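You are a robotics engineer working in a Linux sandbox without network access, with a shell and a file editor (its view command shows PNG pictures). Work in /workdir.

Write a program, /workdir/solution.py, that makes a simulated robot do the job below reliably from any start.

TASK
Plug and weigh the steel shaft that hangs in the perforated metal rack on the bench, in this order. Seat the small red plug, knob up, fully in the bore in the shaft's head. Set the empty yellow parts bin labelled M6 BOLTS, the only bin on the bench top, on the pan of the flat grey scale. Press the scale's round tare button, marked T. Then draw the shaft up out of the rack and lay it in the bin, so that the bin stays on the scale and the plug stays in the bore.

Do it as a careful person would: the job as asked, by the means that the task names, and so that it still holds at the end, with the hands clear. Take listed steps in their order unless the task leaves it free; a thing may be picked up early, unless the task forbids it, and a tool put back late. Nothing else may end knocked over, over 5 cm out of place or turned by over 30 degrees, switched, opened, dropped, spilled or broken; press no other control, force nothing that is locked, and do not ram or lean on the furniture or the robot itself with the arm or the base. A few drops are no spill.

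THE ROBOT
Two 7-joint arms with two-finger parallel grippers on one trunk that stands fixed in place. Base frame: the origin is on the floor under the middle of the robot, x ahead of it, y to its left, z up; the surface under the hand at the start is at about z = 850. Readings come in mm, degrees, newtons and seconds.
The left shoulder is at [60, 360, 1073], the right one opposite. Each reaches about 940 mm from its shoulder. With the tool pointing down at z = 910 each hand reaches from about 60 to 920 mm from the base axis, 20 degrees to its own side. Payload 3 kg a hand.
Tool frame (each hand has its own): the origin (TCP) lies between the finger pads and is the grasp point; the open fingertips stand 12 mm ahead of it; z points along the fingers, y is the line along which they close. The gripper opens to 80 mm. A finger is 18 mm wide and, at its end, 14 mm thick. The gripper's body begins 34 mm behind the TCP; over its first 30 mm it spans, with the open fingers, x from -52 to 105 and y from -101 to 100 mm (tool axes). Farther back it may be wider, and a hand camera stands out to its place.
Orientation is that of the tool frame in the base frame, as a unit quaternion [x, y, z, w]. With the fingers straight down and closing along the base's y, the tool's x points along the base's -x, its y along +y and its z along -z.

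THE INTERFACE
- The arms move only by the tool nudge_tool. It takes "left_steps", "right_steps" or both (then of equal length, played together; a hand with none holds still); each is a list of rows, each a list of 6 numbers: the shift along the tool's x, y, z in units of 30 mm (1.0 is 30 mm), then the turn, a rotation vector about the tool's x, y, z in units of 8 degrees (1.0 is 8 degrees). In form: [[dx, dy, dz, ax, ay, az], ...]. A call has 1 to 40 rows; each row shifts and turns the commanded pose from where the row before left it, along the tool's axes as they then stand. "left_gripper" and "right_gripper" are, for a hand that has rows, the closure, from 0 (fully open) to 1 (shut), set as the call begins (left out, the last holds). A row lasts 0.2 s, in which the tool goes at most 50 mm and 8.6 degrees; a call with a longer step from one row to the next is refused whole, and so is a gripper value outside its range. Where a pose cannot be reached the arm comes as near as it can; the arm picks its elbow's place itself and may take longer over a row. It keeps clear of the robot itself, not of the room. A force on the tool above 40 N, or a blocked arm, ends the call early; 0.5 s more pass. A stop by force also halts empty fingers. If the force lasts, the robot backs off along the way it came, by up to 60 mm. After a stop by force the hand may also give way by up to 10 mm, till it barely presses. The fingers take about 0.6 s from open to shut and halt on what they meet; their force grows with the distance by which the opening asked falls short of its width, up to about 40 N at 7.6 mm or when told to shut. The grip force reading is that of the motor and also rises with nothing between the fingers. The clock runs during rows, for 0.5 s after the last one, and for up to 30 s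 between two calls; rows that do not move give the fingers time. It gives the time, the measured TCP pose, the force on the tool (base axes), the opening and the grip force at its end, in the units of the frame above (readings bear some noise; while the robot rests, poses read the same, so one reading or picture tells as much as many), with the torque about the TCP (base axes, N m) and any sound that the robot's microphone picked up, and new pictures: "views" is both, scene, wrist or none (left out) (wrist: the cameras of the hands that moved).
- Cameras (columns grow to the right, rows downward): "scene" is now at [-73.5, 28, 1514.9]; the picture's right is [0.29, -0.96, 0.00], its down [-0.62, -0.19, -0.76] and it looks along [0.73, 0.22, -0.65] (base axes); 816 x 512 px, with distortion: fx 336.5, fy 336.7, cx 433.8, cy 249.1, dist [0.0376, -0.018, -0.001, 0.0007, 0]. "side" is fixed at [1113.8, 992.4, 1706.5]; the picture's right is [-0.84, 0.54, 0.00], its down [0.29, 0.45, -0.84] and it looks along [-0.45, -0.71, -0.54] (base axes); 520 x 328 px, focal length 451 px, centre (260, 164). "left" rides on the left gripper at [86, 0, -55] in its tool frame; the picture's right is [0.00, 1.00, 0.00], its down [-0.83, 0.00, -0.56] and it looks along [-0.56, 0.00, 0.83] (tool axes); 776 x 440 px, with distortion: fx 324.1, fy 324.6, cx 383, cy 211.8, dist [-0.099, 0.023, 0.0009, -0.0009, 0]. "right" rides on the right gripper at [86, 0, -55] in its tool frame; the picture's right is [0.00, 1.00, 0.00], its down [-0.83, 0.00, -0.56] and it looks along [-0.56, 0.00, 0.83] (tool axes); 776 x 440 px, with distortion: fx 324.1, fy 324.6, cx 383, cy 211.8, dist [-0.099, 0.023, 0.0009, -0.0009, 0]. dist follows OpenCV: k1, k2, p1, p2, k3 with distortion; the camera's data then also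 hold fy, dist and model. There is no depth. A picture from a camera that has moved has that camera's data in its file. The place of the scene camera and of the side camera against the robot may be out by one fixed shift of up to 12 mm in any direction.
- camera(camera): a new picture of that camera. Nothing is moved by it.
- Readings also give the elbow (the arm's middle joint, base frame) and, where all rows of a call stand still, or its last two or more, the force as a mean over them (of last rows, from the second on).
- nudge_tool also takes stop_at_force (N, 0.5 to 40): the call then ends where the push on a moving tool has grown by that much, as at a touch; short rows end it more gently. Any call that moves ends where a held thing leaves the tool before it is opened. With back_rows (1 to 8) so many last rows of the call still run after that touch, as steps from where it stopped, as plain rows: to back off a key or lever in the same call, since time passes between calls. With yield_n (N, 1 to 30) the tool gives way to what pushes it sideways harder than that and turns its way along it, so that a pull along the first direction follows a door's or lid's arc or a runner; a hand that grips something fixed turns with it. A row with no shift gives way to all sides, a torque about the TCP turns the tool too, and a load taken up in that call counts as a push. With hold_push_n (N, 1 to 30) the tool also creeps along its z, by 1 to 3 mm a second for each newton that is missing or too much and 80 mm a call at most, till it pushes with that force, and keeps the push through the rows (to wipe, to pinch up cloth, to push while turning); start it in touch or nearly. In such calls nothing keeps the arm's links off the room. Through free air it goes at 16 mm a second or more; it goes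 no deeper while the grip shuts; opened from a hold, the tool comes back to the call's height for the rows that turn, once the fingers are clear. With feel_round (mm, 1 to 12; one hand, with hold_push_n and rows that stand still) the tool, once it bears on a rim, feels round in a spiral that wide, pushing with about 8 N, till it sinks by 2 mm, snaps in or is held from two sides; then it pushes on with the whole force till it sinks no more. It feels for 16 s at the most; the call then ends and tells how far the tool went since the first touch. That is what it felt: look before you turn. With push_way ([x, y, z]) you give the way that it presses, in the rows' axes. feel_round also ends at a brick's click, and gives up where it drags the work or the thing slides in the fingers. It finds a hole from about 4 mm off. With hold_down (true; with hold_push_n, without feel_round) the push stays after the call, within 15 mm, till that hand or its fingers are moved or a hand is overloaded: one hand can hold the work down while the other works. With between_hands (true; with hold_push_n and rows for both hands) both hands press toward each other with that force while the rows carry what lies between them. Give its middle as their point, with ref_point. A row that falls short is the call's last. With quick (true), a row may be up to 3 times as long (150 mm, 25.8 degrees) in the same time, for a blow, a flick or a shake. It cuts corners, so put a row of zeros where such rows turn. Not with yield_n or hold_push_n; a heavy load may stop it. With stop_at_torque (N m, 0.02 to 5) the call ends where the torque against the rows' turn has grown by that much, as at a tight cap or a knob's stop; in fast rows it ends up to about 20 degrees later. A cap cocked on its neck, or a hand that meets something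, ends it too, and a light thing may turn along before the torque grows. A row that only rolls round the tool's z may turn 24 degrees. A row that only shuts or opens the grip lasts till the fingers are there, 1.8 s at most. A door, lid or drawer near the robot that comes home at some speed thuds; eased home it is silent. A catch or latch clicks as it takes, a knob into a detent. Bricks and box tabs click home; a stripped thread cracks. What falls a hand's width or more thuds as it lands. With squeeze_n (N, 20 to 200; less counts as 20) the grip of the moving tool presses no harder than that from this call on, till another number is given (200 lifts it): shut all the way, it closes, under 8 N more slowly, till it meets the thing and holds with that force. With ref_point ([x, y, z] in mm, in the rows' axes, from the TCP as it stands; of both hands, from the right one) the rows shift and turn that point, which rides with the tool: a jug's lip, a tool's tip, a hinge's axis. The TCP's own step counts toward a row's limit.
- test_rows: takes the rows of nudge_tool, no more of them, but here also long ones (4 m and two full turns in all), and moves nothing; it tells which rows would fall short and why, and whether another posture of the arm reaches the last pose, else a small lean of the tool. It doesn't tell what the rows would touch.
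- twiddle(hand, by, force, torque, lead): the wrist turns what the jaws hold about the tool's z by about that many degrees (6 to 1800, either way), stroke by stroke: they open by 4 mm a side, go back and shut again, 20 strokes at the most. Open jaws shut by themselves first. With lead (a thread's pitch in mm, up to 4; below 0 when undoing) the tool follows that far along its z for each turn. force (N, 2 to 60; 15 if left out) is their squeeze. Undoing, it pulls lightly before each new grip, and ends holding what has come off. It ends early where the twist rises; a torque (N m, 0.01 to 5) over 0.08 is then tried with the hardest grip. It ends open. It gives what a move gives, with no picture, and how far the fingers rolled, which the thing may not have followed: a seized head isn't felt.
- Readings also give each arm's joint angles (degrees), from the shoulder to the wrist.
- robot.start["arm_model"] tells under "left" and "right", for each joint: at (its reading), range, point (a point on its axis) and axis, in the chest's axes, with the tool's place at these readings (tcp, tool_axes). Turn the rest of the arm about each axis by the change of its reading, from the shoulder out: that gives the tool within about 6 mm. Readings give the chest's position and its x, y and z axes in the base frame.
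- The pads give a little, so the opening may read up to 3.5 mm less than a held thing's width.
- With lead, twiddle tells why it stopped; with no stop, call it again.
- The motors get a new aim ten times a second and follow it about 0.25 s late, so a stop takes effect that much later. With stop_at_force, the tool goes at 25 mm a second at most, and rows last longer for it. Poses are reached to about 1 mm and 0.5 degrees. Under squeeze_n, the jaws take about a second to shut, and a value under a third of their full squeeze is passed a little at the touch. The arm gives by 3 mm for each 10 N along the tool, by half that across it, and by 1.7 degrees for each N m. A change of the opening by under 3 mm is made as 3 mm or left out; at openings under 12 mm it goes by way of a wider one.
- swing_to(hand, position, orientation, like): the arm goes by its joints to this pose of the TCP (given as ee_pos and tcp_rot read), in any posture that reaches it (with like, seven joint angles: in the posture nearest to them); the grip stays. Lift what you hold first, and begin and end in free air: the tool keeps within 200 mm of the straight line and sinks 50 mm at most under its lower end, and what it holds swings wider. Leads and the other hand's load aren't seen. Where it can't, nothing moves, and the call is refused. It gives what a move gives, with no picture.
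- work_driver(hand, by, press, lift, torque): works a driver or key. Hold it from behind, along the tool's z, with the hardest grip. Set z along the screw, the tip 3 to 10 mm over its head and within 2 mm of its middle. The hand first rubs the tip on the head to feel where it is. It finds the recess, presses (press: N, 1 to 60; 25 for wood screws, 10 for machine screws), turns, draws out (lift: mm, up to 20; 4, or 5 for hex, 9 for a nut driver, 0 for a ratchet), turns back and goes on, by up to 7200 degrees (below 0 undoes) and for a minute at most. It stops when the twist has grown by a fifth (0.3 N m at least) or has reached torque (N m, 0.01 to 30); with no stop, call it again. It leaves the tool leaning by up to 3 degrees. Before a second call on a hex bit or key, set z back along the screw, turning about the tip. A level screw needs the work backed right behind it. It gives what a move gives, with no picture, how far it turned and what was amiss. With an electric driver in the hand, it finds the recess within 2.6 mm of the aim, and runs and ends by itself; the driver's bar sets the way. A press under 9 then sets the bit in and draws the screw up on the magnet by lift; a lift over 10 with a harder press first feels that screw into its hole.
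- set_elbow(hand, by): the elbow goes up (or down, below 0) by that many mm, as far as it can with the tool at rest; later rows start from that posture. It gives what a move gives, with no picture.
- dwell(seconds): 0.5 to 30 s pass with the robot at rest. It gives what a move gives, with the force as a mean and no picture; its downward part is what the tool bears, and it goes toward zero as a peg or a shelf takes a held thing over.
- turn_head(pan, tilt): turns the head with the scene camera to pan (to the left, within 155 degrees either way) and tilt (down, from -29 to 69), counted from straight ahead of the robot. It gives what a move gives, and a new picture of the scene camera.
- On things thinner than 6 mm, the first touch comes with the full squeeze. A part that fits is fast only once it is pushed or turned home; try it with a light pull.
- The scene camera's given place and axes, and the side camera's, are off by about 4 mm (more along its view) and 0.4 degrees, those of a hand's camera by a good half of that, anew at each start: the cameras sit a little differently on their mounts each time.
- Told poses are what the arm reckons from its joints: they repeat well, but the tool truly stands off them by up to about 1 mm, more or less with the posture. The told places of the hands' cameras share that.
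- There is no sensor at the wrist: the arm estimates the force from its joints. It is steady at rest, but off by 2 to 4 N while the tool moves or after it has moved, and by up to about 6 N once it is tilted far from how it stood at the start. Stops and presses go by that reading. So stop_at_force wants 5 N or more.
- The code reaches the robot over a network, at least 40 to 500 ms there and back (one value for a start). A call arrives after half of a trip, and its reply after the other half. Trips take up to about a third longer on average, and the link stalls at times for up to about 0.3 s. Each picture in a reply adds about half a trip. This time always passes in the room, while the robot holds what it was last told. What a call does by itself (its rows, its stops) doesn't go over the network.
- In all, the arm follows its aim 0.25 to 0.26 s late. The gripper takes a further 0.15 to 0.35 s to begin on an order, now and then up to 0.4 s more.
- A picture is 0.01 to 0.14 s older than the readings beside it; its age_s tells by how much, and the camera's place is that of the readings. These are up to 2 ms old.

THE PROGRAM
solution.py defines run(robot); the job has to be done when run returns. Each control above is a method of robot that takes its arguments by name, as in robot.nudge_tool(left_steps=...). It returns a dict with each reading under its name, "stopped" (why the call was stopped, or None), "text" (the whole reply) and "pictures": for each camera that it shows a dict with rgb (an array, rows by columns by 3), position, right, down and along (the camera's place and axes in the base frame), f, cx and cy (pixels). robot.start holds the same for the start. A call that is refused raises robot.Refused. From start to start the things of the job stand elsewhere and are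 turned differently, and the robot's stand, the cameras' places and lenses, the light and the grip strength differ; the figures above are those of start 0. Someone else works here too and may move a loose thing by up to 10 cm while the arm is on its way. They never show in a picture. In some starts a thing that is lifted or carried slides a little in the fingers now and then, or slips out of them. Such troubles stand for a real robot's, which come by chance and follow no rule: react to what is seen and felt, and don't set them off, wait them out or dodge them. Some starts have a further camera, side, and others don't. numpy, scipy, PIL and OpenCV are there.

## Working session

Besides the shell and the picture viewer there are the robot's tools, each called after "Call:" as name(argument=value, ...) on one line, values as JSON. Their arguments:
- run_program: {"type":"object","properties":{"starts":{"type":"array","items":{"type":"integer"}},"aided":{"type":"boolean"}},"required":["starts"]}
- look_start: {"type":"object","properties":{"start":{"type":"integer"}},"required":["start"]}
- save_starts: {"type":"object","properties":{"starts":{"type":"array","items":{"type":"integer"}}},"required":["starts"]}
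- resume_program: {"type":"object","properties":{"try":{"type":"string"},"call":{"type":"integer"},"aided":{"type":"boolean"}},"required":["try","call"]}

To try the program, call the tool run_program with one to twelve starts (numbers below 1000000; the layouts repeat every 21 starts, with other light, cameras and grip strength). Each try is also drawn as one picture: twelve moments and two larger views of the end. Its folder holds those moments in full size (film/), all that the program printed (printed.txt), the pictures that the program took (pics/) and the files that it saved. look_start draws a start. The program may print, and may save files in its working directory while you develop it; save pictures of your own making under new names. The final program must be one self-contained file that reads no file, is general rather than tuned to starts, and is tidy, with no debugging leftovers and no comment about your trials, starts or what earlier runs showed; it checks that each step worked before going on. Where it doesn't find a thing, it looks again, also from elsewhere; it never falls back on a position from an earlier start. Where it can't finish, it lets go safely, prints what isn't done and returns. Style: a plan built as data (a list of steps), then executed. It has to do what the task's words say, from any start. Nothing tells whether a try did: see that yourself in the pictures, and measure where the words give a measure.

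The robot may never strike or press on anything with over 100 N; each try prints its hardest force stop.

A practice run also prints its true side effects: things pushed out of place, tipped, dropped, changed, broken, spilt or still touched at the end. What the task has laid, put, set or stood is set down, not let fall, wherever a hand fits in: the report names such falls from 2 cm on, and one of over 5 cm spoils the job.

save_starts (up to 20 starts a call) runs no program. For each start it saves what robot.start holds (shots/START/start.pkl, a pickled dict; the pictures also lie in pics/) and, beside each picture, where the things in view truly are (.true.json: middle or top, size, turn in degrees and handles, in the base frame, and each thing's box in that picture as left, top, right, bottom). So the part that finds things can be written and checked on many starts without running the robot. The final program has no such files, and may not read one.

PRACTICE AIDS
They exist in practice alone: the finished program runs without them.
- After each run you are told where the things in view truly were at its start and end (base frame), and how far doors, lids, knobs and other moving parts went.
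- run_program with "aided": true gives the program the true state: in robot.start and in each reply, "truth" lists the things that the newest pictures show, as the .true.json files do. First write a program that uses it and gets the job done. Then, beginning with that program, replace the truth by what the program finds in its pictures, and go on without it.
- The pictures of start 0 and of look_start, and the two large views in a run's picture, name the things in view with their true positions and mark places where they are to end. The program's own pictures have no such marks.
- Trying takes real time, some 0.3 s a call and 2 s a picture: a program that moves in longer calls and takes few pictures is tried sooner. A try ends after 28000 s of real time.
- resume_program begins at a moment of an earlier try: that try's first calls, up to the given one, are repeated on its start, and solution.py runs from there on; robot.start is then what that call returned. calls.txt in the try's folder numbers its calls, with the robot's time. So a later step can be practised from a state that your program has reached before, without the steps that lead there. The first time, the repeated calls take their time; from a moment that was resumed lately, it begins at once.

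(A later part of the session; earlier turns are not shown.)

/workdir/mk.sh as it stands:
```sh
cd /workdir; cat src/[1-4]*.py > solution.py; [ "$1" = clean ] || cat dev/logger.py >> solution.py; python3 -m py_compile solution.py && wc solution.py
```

Call:
run_program(starts=[2012,2013,2014,2015,2016,2017,2018,2019,2020,2021,2022,2023])

```text
start 2012: the program ran to its end; ended at 215 s after 112 calls; force stops 0; side effects: none; picture: runs/044_start2012/film.png
truly, at the start (base frame, mm): red bore plug middle [373.0, -395.0, 867.0], turned 55.0 degrees; shaft bore at A4 top [550.0, 32.0, 999.0], turned -90.0 degrees; yellow parts bin middle [348.0, 212.0, 893.0], turned -170.0 degrees; kitchen scale pan top [373.0, -180.0, 868.0], turned -90.0 degrees; kitchen scale tare button middle [269.0, -235.0, 869.0], slid to -0.0 (shut 0.0, open 2.0); steel shaft middle [550.0, 32.0, 948.0], turned -16.0 degrees; clamp wedge bolt middle [720.0, 390.0, 1138.0], slid to 0.0 (shut 0.0, open 72.0); inspection stamp middle [805.0, -255.0, 887.0], turned -90.0 degrees; black jar lid middle [870.0, -330.0, 934.0], turned -90.0 degrees; kitchen scale middle [355.0, -180.0, 859.0], turned -90.0 degrees; steel parts dish middle [710.0, -500.0, 871.0], turned -90.0 degrees; rust oil jar middle [870.0, -330.0, 894.0], turned -90.0 degrees
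truly, at the end (base frame, mm): red bore plug middle [375.0, -86.0, 899.0], turned 179.0 degrees; shaft bore at A4 top [374.0, -127.0, 895.0], turned 0.0 degrees; yellow parts bin middle [385.0, -182.0, 911.0], turned 179.0 degrees; kitchen scale pan top [373.0, -180.0, 868.0], turned -90.0 degrees; kitchen scale tare button middle [269.0, -235.0, 869.0], slid to -0.0 (shut 0.0, open 2.0); steel shaft middle [374.0, -177.0, 890.0], turned 26.0 degrees
truly, parts that move: kitchen scale tare button slides from 0 (shut) to 2 (open) mm: -0 at the start, -0 to 1.6 on the way, -0 at the end; clamp wedge bolt slides from 0 (shut) to 72 (open) mm: 0 at the start, 0 to 0 on the way, 0 at the end; right bench drawer slides from 0 (shut) to 340 (open) mm: 0 at the start, 0 to 0 on the way, 0 at the end; leak tester start button slides from 0 (shut) to 4 (open) mm: -0 at the start, -0 to -0 on the way, -0 at the end; left bench drawer slides from 0 (shut) to 340 (open) mm: 0 at the start, 0 to 0 on the way, 0 at the end
Done.

start 2013: the program ran to its end; ended at 250 s after 111 calls; force stops 0; side effects: none; picture: runs/044_start2013/film.png
truly, at the start (base frame, mm): red bore plug middle [368.0, -259.0, 867.0], turned 34.0 degrees; shaft bore at A4 top [600.0, 282.0, 999.0], turned -90.0 degrees; yellow parts bin middle [409.0, 344.0, 893.0], turned 21.0 degrees; kitchen scale pan top [423.0, 70.0, 868.0], turned -90.0 degrees; kitchen scale tare button middle [319.0, 15.0, 869.0], slid to -0.0 (shut 0.0, open 2.0); steel shaft middle [600.0, 282.0, 948.0], turned -16.0 degrees; clamp wedge bolt middle [770.0, 640.0, 1138.0], slid to 0.0 (shut 0.0, open 72.0); kitchen scale middle [405.0, 70.0, 859.0], turned -90.0 degrees
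truly, at the end (base frame, mm): red bore plug middle [428.0, -22.0, 900.0], turned -13.0 degrees; shaft bore at A4 top [427.0, 19.0, 895.0], turned 180.0 degrees; yellow parts bin middle [430.0, 75.0, 911.0], turned 1.0 degrees; kitchen scale pan top [423.0, 70.0, 868.0], turned -90.0 degrees; kitchen scale tare button middle [319.0, 15.0, 869.0], slid to -0.0 (shut 0.0, open 2.0); steel shaft middle [425.0, 70.0, 889.0], turned -169.0 degrees
truly, parts that move: kitchen scale tare button slides from 0 (shut) to 2 (open) mm: -0 at the start, -0 to 1.7 on the way, -0 at the end; clamp wedge bolt slides from 0 (shut) to 72 (open) mm: 0 at the start, 0 to 0 on the way, 0 at the end; right bench drawer slides from 0 (shut) to 340 (open) mm: 0 at the start, 0 to 0 on the way, 0 at the end; left bench drawer slides from 0 (shut) to 340 (open) mm: 0 at the start, 0 to 0 on the way, 0 at the end
Done.

start 2014: the program ran to its end; ended at 218 s after 125 calls; force stops 0; side effects: none; picture: runs/044_start2014/film.png
truly, at the start (base frame, mm): red bore plug middle [371.0, -447.0, 867.0], turned 56.0 degrees; shaft bore at A4 top [600.0, 82.0, 999.0], turned -90.0 degrees; yellow parts bin middle [415.0, 344.0, 893.0], turned -23.0 degrees; kitchen scale pan top [423.0, -130.0, 868.0], turned -90.0 degrees; kitchen scale tare button middle [319.0, -185.0, 869.0], slid to -0.0 (shut 0.0, open 2.0); steel shaft middle [600.0, 82.0, 948.0], turned -16.0 degrees; clamp wedge bolt middle [770.0, 440.0, 1138.0], slid to 0.0 (shut 0.0, open 72.0); red sealing clamp middle [841.0, 550.0, 1232.0], turned to 100.0 degrees (shut 0.0, open 100.0); black jar lid middle [920.0, -280.0, 934.0], turned -90.0 degrees
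truly, at the end (base frame, mm): red bore plug middle [429.0, -218.0, 899.0], turned -1.0 degrees; shaft bore at A4 top [428.0, -177.0, 895.0], turned 179.0 degrees; yellow parts bin middle [431.0, -121.0, 911.0], turned 1.0 degrees; kitchen scale pan top [423.0, -130.0, 868.0], turned -90.0 degrees; kitchen scale tare button middle [319.0, -185.0, 869.0], slid to -0.0 (shut 0.0, open 2.0); steel shaft middle [427.0, -127.0, 889.0], turned -170.0 degrees
truly, parts that move: kitchen scale tare button slides from 0 (shut) to 2 (open) mm: -0 at the start, -0 to 1.7 on the way, -0 at the end; clamp wedge bolt slides from 0 (shut) to 72 (open) mm: 0 at the start, 0 to 0 on the way, 0 at the end; red sealing clamp turns from 0 (shut) to 100 (open) degrees: 100 at the start, 100 to 100 on the way, 100 at the end; right bench drawer slides from 0 (shut) to 340 (open) mm: 0 at the start, 0 to 0 on the way, 0 at the end; leak tester start button slides from 0 (shut) to 4 (open) mm: -0 at the start, -0 to -0 on the way, -0 at the end; leak tester power switch turns from 0 (shut) to 90 (open) degrees: 0 at the start, 0 to 0 on the way, 0 at the end; left bench drawer slides from 0 (shut) to 340 (open) mm: 0 at the start, 0 to 0 on the way, 0 at the end
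lay the shaft in the bin: the fingers have no good hold of the shaft
Done.

start 2015: the program ran to its end; ended at 234 s after 114 calls; force stops 0; side effects: none; picture: runs/044_start2015/film.png
truly, at the start (base frame, mm): red bore plug middle [565.0, -291.0, 867.0], turned 41.0 degrees; shaft bore at A4 top [800.0, 82.0, 999.0], turned -90.0 degrees; yellow parts bin middle [605.0, 248.0, 893.0], turned 79.0 degrees; kitchen scale pan top [623.0, -130.0, 868.0], turned -90.0 degrees; kitchen scale tare button middle [519.0, -185.0, 869.0], slid to -0.0 (shut 0.0, open 2.0); steel shaft middle [800.0, 82.0, 948.0], turned -16.0 degrees; kitchen scale middle [605.0, -130.0, 859.0], turned -90.0 degrees
truly, at the end (base frame, mm): red bore plug middle [614.0, -225.0, 899.0], turned -11.0 degrees; shaft bore at A4 top [614.0, -184.0, 895.0], turned -180.0 degrees; yellow parts bin middle [630.0, -128.0, 911.0], turned 1.0 degrees; kitchen scale pan top [623.0, -130.0, 868.0], turned -90.0 degrees; kitchen scale tare button middle [519.0, -185.0, 869.0], slid to -0.0 (shut 0.0, open 2.0); steel shaft middle [614.0, -133.0, 890.0], turned -154.0 degrees
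truly, parts that move: kitchen scale tare button slides from 0 (shut) to 2 (open) mm: -0 at the start, -0 to 1.6 on the way, -0 at the end; clamp wedge bolt slides from 0 (shut) to 72 (open) mm: 0 at the start, 0 to 0 on the way, 0 at the end; right bench drawer slides from 0 (shut) to 340 (open) mm: 0 at the start, 0 to 0 on the way, 0 at the end; leak tester start button slides from 0 (shut) to 4 (open) mm: -0 at the start, -0 to -0 on the way, -0 at the end; left bench drawer slides from 0 (shut) to 340 (open) mm: 0 at the start, 0 to 0 on the way, 0 at the end
Done.

start 2016: the program ran to its end; ended at 183 s after 100 calls; force stops 0; side effects: none; picture: runs/044_start2016/film.png
truly, at the start (base frame, mm): red bore plug middle [637.0, -281.0, 867.0], turned -26.0 degrees; shaft bore at A4 top [800.0, 182.0, 999.0], turned -90.0 degrees; yellow parts bin middle [603.0, 330.0, 893.0], turned 172.0 degrees; kitchen scale pan top [623.0, -30.0, 868.0], turned -90.0 degrees; kitchen scale tare button middle [519.0, -85.0, 869.0], slid to -0.0 (shut 0.0, open 2.0); steel shaft middle [800.0, 182.0, 948.0], turned -16.0 degrees
truly, at the end (base frame, mm): red bore plug middle [632.0, 61.0, 899.0], turned 9.0 degrees; shaft bore at A4 top [631.0, 20.0, 895.0], turned -3.0 degrees; yellow parts bin middle [632.0, -33.0, 911.0], turned 180.0 degrees; kitchen scale pan top [623.0, -30.0, 868.0], turned -90.0 degrees; kitchen scale tare button middle [519.0, -85.0, 869.0], slid to -0.0 (shut 0.0, open 2.0); steel shaft middle [630.0, -30.0, 889.0], turned 8.0 degrees
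truly, parts that move: kitchen scale tare button slides from 0 (shut) to 2 (open) mm: -0 at the start, -0 to 1.6 on the way, -0 at the end; clamp wedge bolt slides from 0 (shut) to 72 (open) mm: 0 at the start, 0 to 0 on the way, 0 at the end; right bench drawer slides from 0 (shut) to 340 (open) mm: 0 at the start, 0 to 0 on the way, 0 at the end; left bench drawer slides from 0 (shut) to 340 (open) mm: 0 at the start, 0 to 0 on the way, 0 at the end; leak tester start button slides from 0 (shut) to 4 (open) mm: -0 at the start, -0 to -0 on the way, -0 at the end
Done.

start 2017: the program ran to its end; ended at 186 s after 99 calls; force stops 0; side effects: none; picture: runs/044_start2017/film.png
truly, at the start (base frame, mm): red bore plug middle [459.0, -862.0, 867.0], turned 50.0 degrees; shaft bore at A4 top [550.0, -368.0, 999.0], turned -90.0 degrees; yellow parts bin middle [350.0, -124.0, 893.0], turned -71.0 degrees; kitchen scale pan top [373.0, -580.0, 868.0], turned -90.0 degrees; kitchen scale tare button middle [269.0, -635.0, 869.0], slid to -0.0 (shut 0.0, open 2.0); steel shaft middle [550.0, -368.0, 948.0], turned -16.0 degrees; clamp wedge bolt middle [720.0, -10.0, 1138.0], slid to 0.0 (shut 0.0, open 72.0); red sealing clamp middle [791.0, 100.0, 1232.0], turned to 100.0 degrees (shut 0.0, open 100.0); kitchen scale middle [355.0, -580.0, 859.0], turned -90.0 degrees
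truly, at the end (base frame, mm): red bore plug middle [369.0, -487.0, 899.0], turned -178.0 degrees; shaft bore at A4 top [370.0, -528.0, 895.0], turned -2.0 degrees; yellow parts bin middle [380.0, -584.0, 911.0], turned -179.0 degrees; kitchen scale pan top [373.0, -580.0, 868.0], turned -90.0 degrees; kitchen scale tare button middle [269.0, -635.0, 869.0], slid to -0.0 (shut 0.0, open 2.0); steel shaft middle [370.0, -579.0, 889.0], turned 10.0 degrees
truly, parts that move: kitchen scale tare button slides from 0 (shut) to 2 (open) mm: -0 at the start, -0 to 1.5 on the way, -0 at the end; clamp wedge bolt slides from 0 (shut) to 72 (open) mm: 0 at the start, 0 to 0 on the way, 0 at the end; red sealing clamp turns from 0 (shut) to 100 (open) degrees: 100 at the start, 100 to 100 on the way, 100 at the end; right bench drawer slides from 0 (shut) to 340 (open) mm: 0 at the start, 0 to 0 on the way, 0 at the end; leak tester start button slides from 0 (shut) to 4 (open) mm: -0 at the start, -0 to -0 on the way, -0 at the end; leak tester power switch turns from 0 (shut) to 90 (open) degrees: 0 at the start, 0 to 0 on the way, 0 at the end; left bench drawer slides from 0 (shut) to 340 (open) mm: 0 at the start, 0 to 0 on the way, 0 at the end
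Done.

start 2018: the program ran to its end; ended at 253 s after 129 calls; force stops 0; side effects: none; picture: runs/044_start2018/film.png
truly, at the start (base frame, mm): red bore plug middle [495.0, -231.0, 867.0], turned 2.0 degrees; shaft bore at A4 top [650.0, 232.0, 999.0], turned -90.0 degrees; yellow parts bin middle [454.0, 274.0, 893.0], turned -3.0 degrees; kitchen scale pan top [473.0, 20.0, 868.0], turned -90.0 degrees; kitchen scale tare button middle [369.0, -35.0, 869.0], slid to -0.0 (shut 0.0, open 2.0); steel shaft middle [650.0, 232.0, 948.0], turned -16.0 degrees; clamp wedge bolt middle [820.0, 590.0, 1138.0], slid to 0.0 (shut 0.0, open 72.0); kitchen scale middle [455.0, 20.0, 859.0], turned -90.0 degrees
truly, at the end (base frame, mm): red bore plug middle [471.0, -75.0, 899.0], turned -113.0 degrees; shaft bore at A4 top [471.0, -34.0, 895.0], turned -180.0 degrees; yellow parts bin middle [482.0, 24.0, 911.0], turned 1.0 degrees; kitchen scale pan top [473.0, 20.0, 868.0], turned -90.0 degrees; kitchen scale tare button middle [369.0, -35.0, 869.0], slid to -0.0 (shut 0.0, open 2.0); steel shaft middle [471.0, 16.0, 890.0], turned -153.0 degrees
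truly, parts that move: kitchen scale tare button slides from 0 (shut) to 2 (open) mm: -0 at the start, -0 to 1.8 on the way, -0 at the end; clamp wedge bolt slides from 0 (shut) to 72 (open) mm: 0 at the start, 0 to 0 on the way, 0 at the end; right bench drawer slides from 0 (shut) to 340 (open) mm: 0 at the start, 0 to 0 on the way, 0 at the end; left bench drawer slides from 0 (shut) to 340 (open) mm: 0 at the start, 0 to 0 on the way, 0 at the end
seat the plug in the shaft's bore: the fingers have no good hold of the plug
Done.

start 2019: the program ran to its end; ended at 198 s after 111 calls; force stops 0; side effects: none; picture: runs/044_start2019/film.png
truly, at the start (base frame, mm): red bore plug middle [509.0, -323.0, 867.0], turned -33.0 degrees; shaft bore at A4 top [700.0, 282.0, 999.0], turned -90.0 degrees; yellow parts bin middle [523.0, 392.0, 893.0], turned 25.0 degrees; kitchen scale pan top [523.0, 70.0, 868.0], turned -90.0 degrees; kitchen scale tare button middle [419.0, 15.0, 869.0], slid to -0.0 (shut 0.0, open 2.0); steel shaft middle [700.0, 282.0, 948.0], turned -16.0 degrees; kitchen scale middle [505.0, 70.0, 859.0], turned -90.0 degrees
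truly, at the end (base frame, mm): red bore plug middle [521.0, -20.0, 899.0], turned -166.0 degrees; shaft bore at A4 top [521.0, 21.0, 895.0], turned 179.0 degrees; yellow parts bin middle [532.0, 76.0, 911.0], turned 0.0 degrees; kitchen scale pan top [523.0, 70.0, 868.0], turned -90.0 degrees; kitchen scale tare button middle [419.0, 15.0, 869.0], slid to -0.0 (shut 0.0, open 2.0); steel shaft middle [520.0, 71.0, 889.0], turned -170.0 degrees
truly, parts that move: kitchen scale tare button slides from 0 (shut) to 2 (open) mm: -0 at the start, -0 to 1.6 on the way, -0 at the end; clamp wedge bolt slides from 0 (shut) to 72 (open) mm: 0 at the start, 0 to 0 on the way, 0 at the end; right bench drawer slides from 0 (shut) to 340 (open) mm: 0 at the start, 0 to 0 on the way, 0 at the end; left bench drawer slides from 0 (shut) to 340 (open) mm: 0 at the start, 0 to 0 on the way, 0 at the end
Done.

start 2020: the program ran to its end; ended at 258 s after 139 calls; force stops 0; side effects: none; picture: runs/044_start2020/film.png
truly, at the start (base frame, mm): red bore plug middle [766.0, -382.0, 867.0], turned -24.0 degrees; shaft bore at A4 top [900.0, 182.0, 999.0], turned -90.0 degrees; yellow parts bin middle [663.0, 310.0, 893.0], turned 5.0 degrees; kitchen scale pan top [723.0, -30.0, 868.0], turned -90.0 degrees; kitchen scale tare button middle [619.0, -85.0, 869.0], slid to -0.0 (shut 0.0, open 2.0); steel shaft middle [900.0, 182.0, 948.0], turned -16.0 degrees
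truly, at the end (base frame, mm): red bore plug middle [721.0, 65.0, 899.0], turned 19.0 degrees; shaft bore at A4 top [722.0, 25.0, 895.0], turned -3.0 degrees; yellow parts bin middle [732.0, -36.0, 911.0], turned -180.0 degrees; kitchen scale pan top [723.0, -30.0, 868.0], turned -90.0 degrees; kitchen scale tare button middle [619.0, -85.0, 869.0], slid to -0.0 (shut 0.0, open 2.0); steel shaft middle [723.0, -26.0, 890.0], turned 5.0 degrees
truly, parts that move: kitchen scale tare button slides from 0 (shut) to 2 (open) mm: -0 at the start, -0 to 1.8 on the way, -0 at the end; clamp wedge bolt slides from 0 (shut) to 72 (open) mm: 0 at the start, 0 to 0 on the way, 0 at the end; right bench drawer slides from 0 (shut) to 340 (open) mm: 0 at the start, 0 to 0 on the way, 0 at the end; left bench drawer slides from 0 (shut) to 340 (open) mm: 0 at the start, 0 to 0 on the way, 0 at the end; leak tester start button slides from 0 (shut) to 4 (open) mm: -0 at the start, -0 to -0 on the way, -0 at the end; leak tester power switch turns from 0 (shut) to 90 (open) degrees: 0 at the start, 0 to 0 on the way, 0 at the end
Done.

start 2021: the program ran to its end; ended at 213 s after 111 calls; force stops 0; side effects: none; picture: runs/044_start2021/film.png
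truly, at the start (base frame, mm): red bore plug middle [418.0, -255.0, 867.0], turned -40.0 degrees; shaft bore at A4 top [600.0, 82.0, 999.0], turned -90.0 degrees; yellow parts bin middle [418.0, 252.0, 893.0], turned -150.0 degrees; kitchen scale pan top [423.0, -130.0, 868.0], turned -90.0 degrees; kitchen scale tare button middle [319.0, -185.0, 869.0], slid to -0.0 (shut 0.0, open 2.0); steel shaft middle [600.0, 82.0, 948.0], turned -16.0 degrees; clamp wedge bolt middle [770.0, 440.0, 1138.0], slid to 0.0 (shut 0.0, open 72.0); red sealing clamp middle [841.0, 550.0, 1232.0], turned to 100.0 degrees (shut 0.0, open 100.0); kitchen scale middle [405.0, -130.0, 859.0], turned -90.0 degrees
truly, at the end (base frame, mm): red bore plug middle [426.0, -31.0, 899.0], turned -2.0 degrees; shaft bore at A4 top [426.0, -72.0, 895.0], turned -5.0 degrees; yellow parts bin middle [432.0, -131.0, 911.0], turned 180.0 degrees; kitchen scale pan top [423.0, -130.0, 868.0], turned -90.0 degrees; kitchen scale tare button middle [319.0, -185.0, 869.0], slid to -0.0 (shut 0.0, open 2.0); steel shaft middle [426.0, -123.0, 890.0], turned 3.0 degrees
truly, parts that move: kitchen scale tare button slides from 0 (shut) to 2 (open) mm: -0 at the start, -0 to 1.6 on the way, -0 at the end; clamp wedge bolt slides from 0 (shut) to 72 (open) mm: 0 at the start, 0 to 0 on the way, 0 at the end; red sealing clamp turns from 0 (shut) to 100 (open) degrees: 100 at the start, 100 to 100 on the way, 100 at the end; right bench drawer slides from 0 (shut) to 340 (open) mm: 0 at the start, 0 to 0 on the way, 0 at the end; leak tester start button slides from 0 (shut) to 4 (open) mm: -0 at the start, -0 to -0 on the way, -0 at the end; left bench drawer slides from 0 (shut) to 340 (open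) mm: 0 at the start, 0 to 0 on the way, 0 at the end
Done.

start 2022: the program ran to its end; ended at 214 s after 107 calls; force stops 0; side effects: none; picture: runs/044_start2022/film.png
truly, at the start (base frame, mm): red bore plug middle [561.0, -355.0, 867.0], turned -44.0 degrees; shaft bore at A4 top [800.0, 182.0, 999.0], turned -90.0 degrees; yellow parts bin middle [575.0, 433.0, 893.0], turned 103.0 degrees; kitchen scale pan top [623.0, -30.0, 868.0], turned -90.0 degrees; kitchen scale tare button middle [519.0, -85.0, 869.0], slid to -0.0 (shut 0.0, open 2.0); steel shaft middle [800.0, 182.0, 948.0], turned -16.0 degrees; kitchen scale middle [605.0, -30.0, 859.0], turned -90.0 degrees
truly, at the end (base frame, mm): red bore plug middle [622.0, -125.0, 899.0], turned -173.0 degrees; shaft bore at A4 top [623.0, -84.0, 895.0], turned 178.0 degrees; yellow parts bin middle [634.0, -30.0, 911.0], turned -1.0 degrees; kitchen scale pan top [623.0, -30.0, 868.0], turned -90.0 degrees; kitchen scale tare button middle [519.0, -85.0, 869.0], slid to -0.0 (shut 0.0, open 2.0); steel shaft middle [623.0, -34.0, 889.0], turned -171.0 degrees
truly, parts that move: kitchen scale tare button slides from 0 (shut) to 2 (open) mm: -0 at the start, -0 to 1.8 on the way, -0 at the end; clamp wedge bolt slides from 0 (shut) to 72 (open) mm: 0 at the start, 0 to 0 on the way, 0 at the end; right bench drawer slides from 0 (shut) to 340 (open) mm: 0 at the start, 0 to 0 on the way, 0 at the end; leak tester start button slides from 0 (shut) to 4 (open) mm: -0 at the start, -0 to -0 on the way, -0 at the end; leak tester power switch turns from 0 (shut) to 90 (open) degrees: 0 at the start, 0 to 0 on the way, 0 at the end; left bench drawer slides from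 0 (shut) to 340 (open) mm: 0 at the start, 0 to 0 on the way, 0 at the end
Done.

start 2023: the program ran to its end; ended at 291 s after 138 calls; force stops 0; side effects: none; picture: runs/044_start2023/film.png
truly, at the start (base frame, mm): red bore plug middle [768.0, -379.0, 867.0], turned 122.0 degrees; shaft bore at A4 top [900.0, 182.0, 999.0], turned -90.0 degrees; yellow parts bin middle [716.0, 215.0, 893.0], turned -19.0 degrees; kitchen scale pan top [723.0, -30.0, 868.0], turned -90.0 degrees; kitchen scale tare button middle [619.0, -85.0, 869.0], slid to -0.0 (shut 0.0, open 2.0); steel shaft middle [900.0, 182.0, 948.0], turned -16.0 degrees; kitchen scale middle [705.0, -30.0, 859.0], turned -90.0 degrees
truly, at the end (base frame, mm): red bore plug middle [722.0, 69.0, 899.0], turned -176.0 degrees; shaft bore at A4 top [723.0, 29.0, 895.0], turned -4.0 degrees; yellow parts bin middle [728.0, -32.0, 911.0], turned 180.0 degrees; kitchen scale pan top [723.0, -30.0, 868.0], turned -90.0 degrees; kitchen scale tare button middle [619.0, -85.0, 869.0], slid to -0.0 (shut 0.0, open 2.0); steel shaft middle [724.0, -22.0, 890.0], turned 4.0 degrees
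truly, parts that move: kitchen scale tare button slides from 0 (shut) to 2 (open) mm: -0 at the start, -0 to 1.5 on the way, -0 at the end; clamp wedge bolt slides from 0 (shut) to 72 (open) mm: 0 at the start, 0 to 0 on the way, 0 at the end; right bench drawer slides from 0 (shut) to 340 (open) mm: 0 at the start, 0 to 0 on the way, 0 at the end; left bench drawer slides from 0 (shut) to 340 (open) mm: 0 at the start, 0 to 0 on the way, 0 at the end; leak tester start button slides from 0 (shut) to 4 (open) mm: -0 at the start, -0 to -0 on the way, -0 at the end
seat the plug in the shaft's bore: the fingers have no good hold of the plug
Done.
```

View /workdir/runs/044_start2014/film.png

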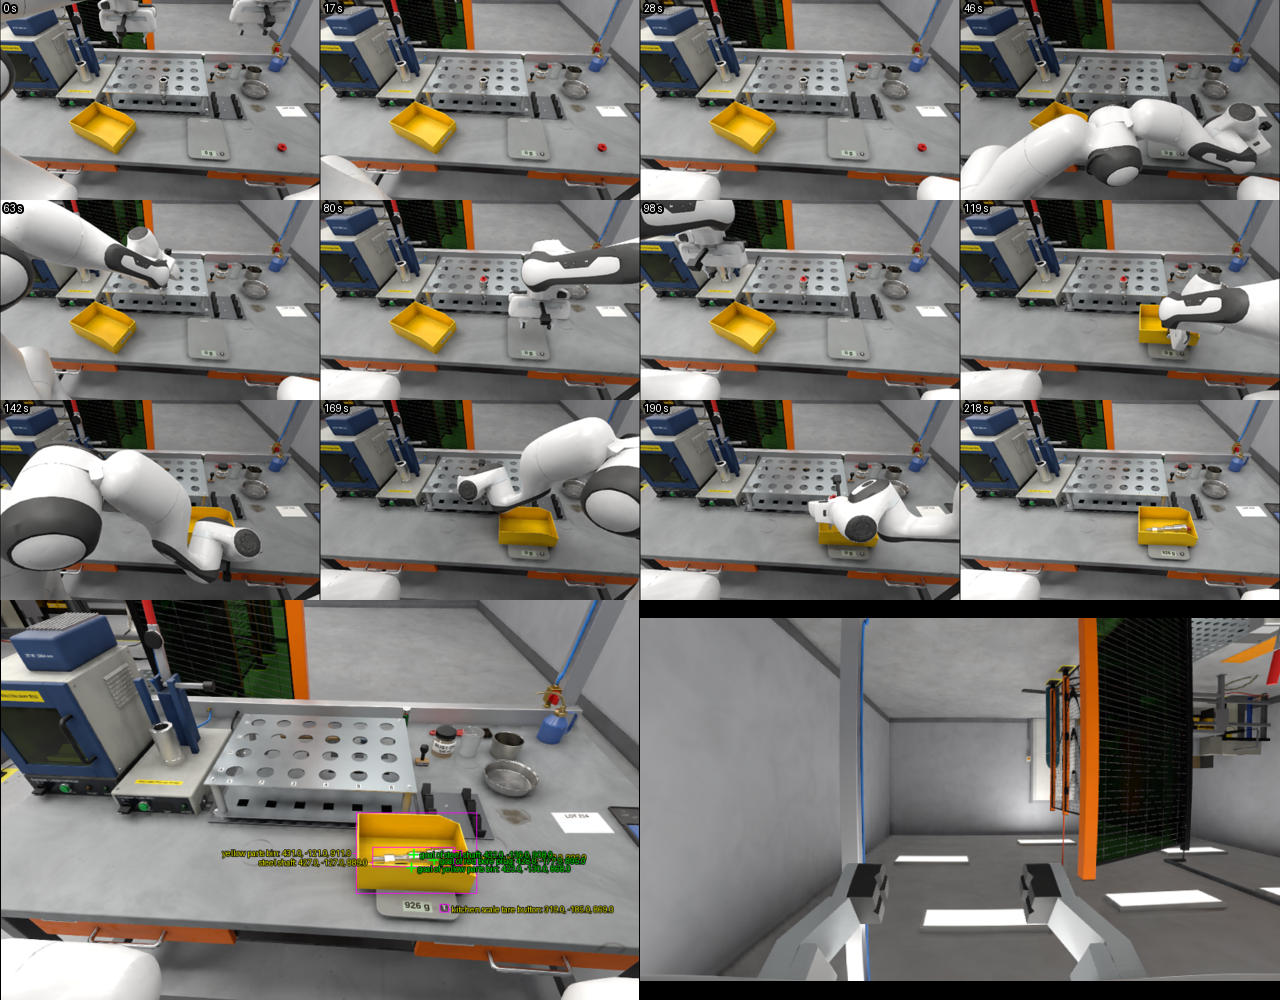

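```bash
cd /workdir && cat lg.sh; sh lg.sh 044_start2014 85 115 | cut -c1-220; echo; grep -n "no good hold" -B12 -A10 runs/044_start2018/log.txt | cut -c1-200 | head -60
```

```text
# lg.sh run [from] [to]: log without swings
sed -E "$([ -z "$J" ] && echo "s/ \|J[^|]*\|//;")"'s/_run_code>//; s/STOP stopped in row [0-9]+ \((left|right) hand\): /STOP /; s/the force on the tool changed by as much as was asked.*( heard: click)?/touch\1/; s/ camera \{.camera.: / /' runs/$1/log.txt | grep -v -E 'travel>swing .* dJ[0-9]$|swing>swing .* dJ[0-9]$' | awk -v a=${2:-0} -v b=${3:-9999} '/^ *[0-9]+ t=/{n=$1} n>=a&&n<=b' | cut -c1-170
 85 t=150 attempt>press_tare>grip l [ 308.9 -184.9  995.7] F[ 1.3 -0.4  0.7] g80.0
 88 t=154 close_up>inspect>picture 'left'}
      find_scale -> [ 421.2 -131.5  868. ] yaw 0.4 (0.7s)
      text_width -> 28.5 (0.0s)
      choose(108) -> ('right', 12, 'azimuth=-6 spin=180 early=0') (1.0s)
 92 t=162 close_up>inspect>picture 'right'}
        share 0.95/0.65
      find_bin -> [ 432.6 -125.4  868. ] yaw -90.0 (0.1s)
 94 t=165 lay_shaft>begin>can_follow test ok
 95 t=165 attempt>lay_shaft>picture 'right'}
 96 t=167 attempt>lay_shaft>move r [ 568.9   85.7 1039.6] F[1.1 0.2 0.6] g80.0
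 97 t=169 attempt>lay_shaft>feel r [ 597.8   84.1 1022.2] F[ 0.6  2.9 -0.5] g80.0
 98 t=172 lay_shaft>grasp>grip r [ 598.    83.7 1022.2] F[ 1.7 -0.8  0.1] g43.3
 99 t=173 lay_shaft>carry>move r [ 598.2   83.5 1122.1] F[ 2.4  1.4 -1. ] g0.0 STOP the held thing left the tool; the commanded pose is now the measured one
!!! lay the shaft in the bin: the fingers have no good hold of the shaft
      choose(108) -> ('right', 13, 'azimuth=9 spin=180 early=0') (1.0s)
101 t=176 close_up>inspect>picture 'right'}
        share 0.95/0.65
      find_bin -> [ 432.9 -125.5  868. ] yaw -90.0 (0.1s)
102 t=180 travel>travel>swing r [ 534.7   72.5 1104.6] F[ 0.7  0.8 -0.3] g0.0 dJ11
103 t=180 lay_shaft>begin>can_follow test ok
104 t=180 attempt>lay_shaft>picture 'right'}
105 t=181 attempt>lay_shaft>move r [ 568.2   78.4 1038.8] F[1.  1.  1.2] g79.6
106 t=183 attempt>lay_shaft>feel r [ 598.6   82.1 1022.4] F[2.  1.4 0.5] g79.6
107 t=186 lay_shaft>grasp>grip r [ 598.8   81.8 1022.6] F[2.1 1.3 0. ] g43.3
108 t=187 lay_shaft>carry>move r [ 599.5   83.2 1169.3] F[  0.6   0.9 -10.4] g43.3
109 t=190 lay_shaft>carry>move r [ 419.8  -52.9 1064.3] F[ 1.7  2.3 -7.8] g43.3
110 t=191 lay_shaft>carry>move r [ 420.7  -32.3 1047.3] F[ 1.7  1.3 -7.8] g43.3
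111 t=193 lay_shaft>settle>feel r [ 420.   -32.1 1035.8] F[ 0.3  1.7 -7.4] g43.3 STOP touch
112 t=194 lay_shaft>settle>feel r [ 419.8  -32.  1035.8] F[ 2.   1.6 -7. ] g43.3 STOP touch
113 t=200 lay_shaft>carry>move r [ 423.9 -191.5  941. ] F[-1.4  1.  -3.9] g43.3
114 t=203 lay_shaft>settle>feel r [ 422.2 -201.4  912.8] F[-0.9  0.8 -4. ] g43.0 STOP touch
115 t=204 lay_shaft>settle>feel r [ 422.9 -200.9  912.2] F[ 0.   0.9 -4.9] g43.3 STOP touch

28- 17 t=34 approach_plug>sight_bore>rise r [ 652.5  233.1 1157.1] F[ 0.9 -1.9  0.7] g80.0 |J27,44,32,56,-26,55,-170|
29- 18 t=37 travel>travel>swing r [ 494.  -232.7  985.8] F[ 1.1 -0.5  0.3] g80.0 dJ0
30- 19 t=37 hover_over_plug>begin>can_follow test ok
31- 20 t=39 approach_plug>hover_over_plug>move r [ 494.6 -233.   919.8] F[ 0.8 -1.   0. ] g49.9 |J12,-4,6,151,-63,26,-72|
32- 21 t=39 approach_plug>hover_over_plug>picture camera {'camera': 'right'}
33-      find_loose_plug -> [ 496.4 -230.4  850. ] yaw -0.0 (0.1s)
34- 22 t=41 approach_plug>hover_over_plug>move r [ 496.5 -230.1  920.1] F[ 0.  -1.8 -0.2] g49.9 |J12,-3,6,151,-62,26,-73|
35- 23 t=41 approach_plug>hover_over_plug>picture camera {'camera': 'right'}
36-      find_loose_plug -> [ 496.4 -230.4  850. ] yaw -0.0 (0.1s)
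37- 24 t=43 seat_plug>take_plug>move r [ 496.4 -230.7  911.1] F[-0.1  0.   0.6] g49.9 |J12,-2,6,150,-65,26,-70|
38- 25 t=45 seat_plug>take_plug>feel r [ 496.7 -230.1  886.9] F[ 1.1 -0.1  2.1] g49.9 |J12,2,6,149,-72,24,-64|
39- 26 t=48 take_plug>grasp>grip r [ 496.7 -230.1  886.5] F[1.2 0.3 0.8] g0.0 |J12,3,6,149,-72,25,-63|
40:!!! seat the plug in the shaft's bore: the fingers have no good hold of the plug
41- 27 t=50 attempt>make_safe>rise r [ 496.2 -230.  1017. ] F[ 0.1  0.  -0.7] g0.0 |J16,-17,5,151,-42,36,-93|
42- 28 t=52 travel>travel>swing r [ 450.2 -186.3  994.1] F[ 0.4 -1.   0.1] g0.0 dJ1
43- 29 t=52 close_up>inspect>picture camera {'camera': 'right'}
44-      find_loose_plug -> [ 430.1 -226.1  850. ] yaw 0.0 (0.1s)
45-      choose(168) -> ('left', 19, 'hold=-180/150@[ 0.   0.  35.9] pick=-8 goal=bore put=-12 lean=0 steep=0 slant=0') (1.0s)
46- 30 t=56 travel>swing>swing r [ 482.3 -169.9 1369. ] F[ 0.7 -1.  -0.2] g0.0 dJ1
47- 31 t=58 travel>travel>swing r [ 241.8 -253.  1681.2] F[ 0.9 -1.8  1.8] g0.0 dJ1
48- 32 t=62 travel>swing>swing l [ 566.2  364.1 1465.5] F[-0.7 -1.1  0.9] g80.0 dJ0
49- 33 t=65 travel>travel>swing l [ 650.8  234.2 1157. ] F[-1.7  0.7  0.9] g80.0 dJ3
50- 34 t=65 sight_bore>begin>can_follow test ok
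```

```bash
cd /workdir && grep -n "no good hold" -B14 -A24 runs/044_start2023/log.txt | sed -E 's/ \|J[^|]*\|//' | cut -c1-200; echo ----; cat sm.sh; sh sm.sh 044
```

```text
21- 13 t=28 close_up>inspect>picture camera {'camera': 'right'}
22-      find_loose_plug -> [ 770.  -378.4  850. ] yaw -0.0 (0.1s)
23-      choose(168) -> None (0.4s)
24-      choose(168) -> None (0.5s)
25-      choose(392) -> ('right', 21, 'hold=-180/150@[ 0.   0.  35.9] pick=-26 goal=pan put=27 lean=0 steep=0 slant=0') (1.2s)
26- 14 t=33 travel>travel>swing r [ 770.  -378.1  986.2] F[-0.1 -0.1  2.5] g80.0 dJ2
27- 15 t=33 hover_over_plug>begin>can_follow test ok
28- 16 t=35 approach_plug>hover_over_plug>move r [ 770.3 -378.9  919.6] F[-0.1  0.   1.5] g49.9
29- 17 t=35 approach_plug>hover_over_plug>picture camera {'camera': 'right'}
30-      find_loose_plug -> [ 769.3 -377.5  850. ] yaw 0.0 (0.1s)
31- 18 t=37 seat_plug>take_plug>move r [ 769.1 -377.8  911.1] F[ 0.2 -0.1  1.7] g49.9
32- 19 t=39 seat_plug>take_plug>feel r [ 769.2 -377.3  886.4] F[-0.2  0.4  1.3] g49.9
33- 20 t=42 take_plug>grasp>grip r [ 769.2 -377.4  886.7] F[-0.4  0.3  1.7] g10.8
34- 21 t=45 seat_plug>carry>move r [724.5 -67.7 930.3] F[1.7 0.5 0.3] g0.0 STOP stopped in row 10 (right hand): the held thing left the tool; the commanded pose is now the measured one
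35:!!! seat the plug in the shaft's bore: the fingers have no good hold of the plug
36- 22 t=47 attempt>make_safe>rise r [ 724.5  -68.3 1059.6] F[1.7 0.5 1.2] g0.0
37- 23 t=50 travel>swing>swing r [ 635.1 -239.1 1450. ] F[ 1.1 -0.6  1. ] g0.0 dJ3
38- 24 t=53 travel>travel>swing r [ 269.7 -360.1 1681.6] F[1.  1.4 0.7] g0.0 dJ0
39- 25 t=54 views>overview>head_picture turn_head {'pan': -9.0, 'tilt': 31.9}
40- 26 t=57 travel>swing>swing r [ 651.9 -338.  1440.1] F[-0.5  1.2  1.7] g0.0 dJ1
41- 27 t=59 travel>travel>swing r [ 698.5 -130.4  994. ] F[0.3 0.9 1.7] g0.0 dJ2
42- 28 t=59 close_up>inspect>picture camera {'camera': 'right'}
43-      find_loose_plug -> [ 750.5 -133.3  850. ] yaw -0.0 (0.1s)
44-      choose(168) -> ('left', 15, 'hold=-180/150@[ 0.   0.  35.9] pick=-11 goal=bore put=-12 lean=0 steep=0 slant=0') (0.9s)
45- 29 t=64 travel>swing>swing r [ 651.7 -336.7 1440.8] F[0.5 0.7 0.4] g0.0 dJ0
46- 30 t=66 travel>travel>swing r [ 270.9 -360.6 1680.8] F[1.7 0.9 0.5] g0.0 dJ0
47- 31 t=70 travel>swing>swing l [ 662.5  289.4 1542.5] F[-0.7  1.8  0.4] g80.0 dJ1
48- 32 t=74 travel>travel>swing l [ 895.9  179.9 1158.1] F[0.4 1.2 0.7] g80.0 dJ4
49- 33 t=74 sight_bore>begin>can_follow test ok
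50- 34 t=76 approach_plug>sight_bore>move l [ 896.3  180.4 1086.8] F[-1.   1.9 -0.7] g80.0
51- 35 t=76 approach_plug>sight_bore>picture camera {'camera': 'left'}
52-      find_bore -> [ 898.7  180.6 1038. ] yaw 0.0 (0.0s)
53- 36 t=79 approach_plug>sight_bore>rise l [ 896.7  180.  1157.4] F[-0.2  1.5  1.3] g80.0
54- 37 t=81 travel>travel>swing l [ 635.9  110.4 1230.6] F[0.5 1.3 0.4] g80.0 dJ5
55- 38 t=84 travel>travel>swing l [ 750.5 -133.6  986. ] F[-0.1  2.4  0.5] g80.0 dJ1
56- 39 t=84 hover_over_plug>begin>can_follow test ok
57- 40 t=86 approach_plug>hover_over_plug>move l [ 751.1 -132.5  919.8] F[1.2 1.5 0.8] g49.9
58- 41 t=86 approach_plug>hover_over_plug>picture camera {'camera': 'left'}
59-      find_loose_plug -> [ 744.9 -135.3  850. ] yaw -0.0 (0.1s)
----
# sm.sh prefix : one summary per run
for d in runs/$1*; do echo "== $d $(grep -c . $d/log.txt) lines; $(grep -E '^ *[0-9]+ t=' $d/log.txt | tail -1 | cut -c1-10)"; grep -E '!!!|REFUSED|test row|-> None \(|thud|left the tool|STOP.*(40|block)' $d/log.txt | grep -v -E 'choose\(|!!! Done' | sed -E 's/\|J[^|]*\|//; s/F\[[^]]*\]//; s/ +/ /g' | cut -c1-200 | head -${2:-12}; done
== runs/044_start2012 153 lines; 112 t=215 
== runs/044_start2013 151 lines; 111 t=250 
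== runs/044_start2014 171 lines; 125 t=218 
 99 t=173 lay_shaft>carry>move r [ 598.2 83.5 1122.1] g0.0 STOP stopped in row 4 (right hand): the held thing left the tool; the commanded pose is now the measured one
!!! lay the shaft in the bin: the fingers have no good hold of the shaft
== runs/044_start2015 155 lines; 114 t=234 
== runs/044_start2016 140 lines; 100 t=183 
== runs/044_start2017 141 lines;  99 t=186 
== runs/044_start2018 176 lines; 129 t=253 
!!! seat the plug in the shaft's bore: the fingers have no good hold of the plug
== runs/044_start2019 152 lines; 111 t=198 
== runs/044_start2020 197 lines; 139 t=258 
== runs/044_start2021 151 lines; 111 t=213 
== runs/044_start2022 148 lines; 107 t=214 
== runs/044_start2023 198 lines; 138 t=291 
 21 t=45 seat_plug>carry>move r [724.5 -67.7 930.3] g0.0 STOP stopped in row 10 (right hand): the held thing left the tool; the commanded pose is now the measured one
!!! seat the plug in the shaft's bore: the fingers have no good hold of the plug
```

```bash
cd /workdir && cat dev/pocket.py; echo -----; cat dev/faults.py; echo ----; cat dev/drop.py
```

```text
# ---- test hook: let the plug go once over the pocket between bin, scale and rack
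_carry = Job.carry
_dropped = []
def _drop(self, hand, way, gaps, name, **o):
    if name == "plug" and not _dropped and length((way[-1].at - self.bore.at)[:2]) < 30:
        _dropped.append(1)
        rng = np.random.default_rng(int(self.bore.at[0] * 1000) % 9973)
        for _ in range(200):
            at = self.bore.at + [-55 - rng.uniform(35, 85), rng.uniform(-108, -30), 0]
            if room_to([self.bin_block()], np.r_[at[:2], 867][None], 0) > 22:
                break
        pose = Pose(np.r_[at[:2], way[-1].at[2]], way[-1].axes)
        low = pose
        while low.at[2] > 900 and room_to(self.blocks("shaft"), low.shifted(-5 * Z).place(HAND_BALLS[:, :3]), HAND_BALLS[:, 3]) > 12:
            low = low.shifted(-5 * Z)
        _carry(self, hand, [*way[:-1], pose, low], gaps, name, **o)
        self.body.grip(hand, 30); self.body.grip(hand, 30); self.holding = None
        raise Setback(f"hook: dropped at {(low.at - self.bore.at).round()}")
    _carry(self, hand, way, gaps, name, **o)
Job.carry = _drop
-----

# ---- test hooks: reject a good hold once at chosen stages
_ch = Job.check_hold
_count = {}
_FAULTS = {}
def _check(self, hand, gaps, name):
    _ch(self, hand, gaps, name)
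    if not _FAULTS:
        k = int(self.bore.at[0] > 675) + 2 * int(self.bore.at[1] > 150)
        _FAULTS.update([dict(plug={1}, bin={1}, shaft={1}), dict(plug={2}, bin={2}, shaft={2}),
                        dict(plug={5}, bin=set(), shaft={3, 8}), dict(plug={7}, bin=set(), shaft={6})][k])
    _count[name] = _count.get(name, 0) + 1
    if _count[name] in _FAULTS[name]:
        raise Setback(f"hook: fault {name} {_count[name]}")
Job.check_hold = _check
----

# ---- test hook: let the plug go once just above the bore
_carry = Job.carry
_dropped = []
def _drop(self, hand, way, gaps, name, **o):
    if name == "plug" and o.get("swing") == 4 and not _dropped and length(self.bore.at[:2] - [750, 82]) > 25:
        _dropped.append(1)
        rng = np.random.default_rng(int(self.bore.at[0] * 1000) % 9973)
        off = np.r_[rng.uniform(-4, 4, 2), rng.uniform(-3, 12)]
        _carry(self, hand, [way[-1].shifted(off)], gaps, name, **o)
        self.body.grip(hand, 30); self.body.grip(hand, 30); self.holding = None
        raise Setback(f"hook: dropped at {off}")
    _carry(self, hand, way, gaps, name, **o)
Job.carry = _drop
PLAN[3:] = []
```

```bash
cd /workdir && cp -r src src_bak5 && sh mk.sh && cat dev/faults.py >> solution.py && python3 -m py_compile solution.py && echo ok
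```

```text
 1647  9953 82740 solution.py
ok
```

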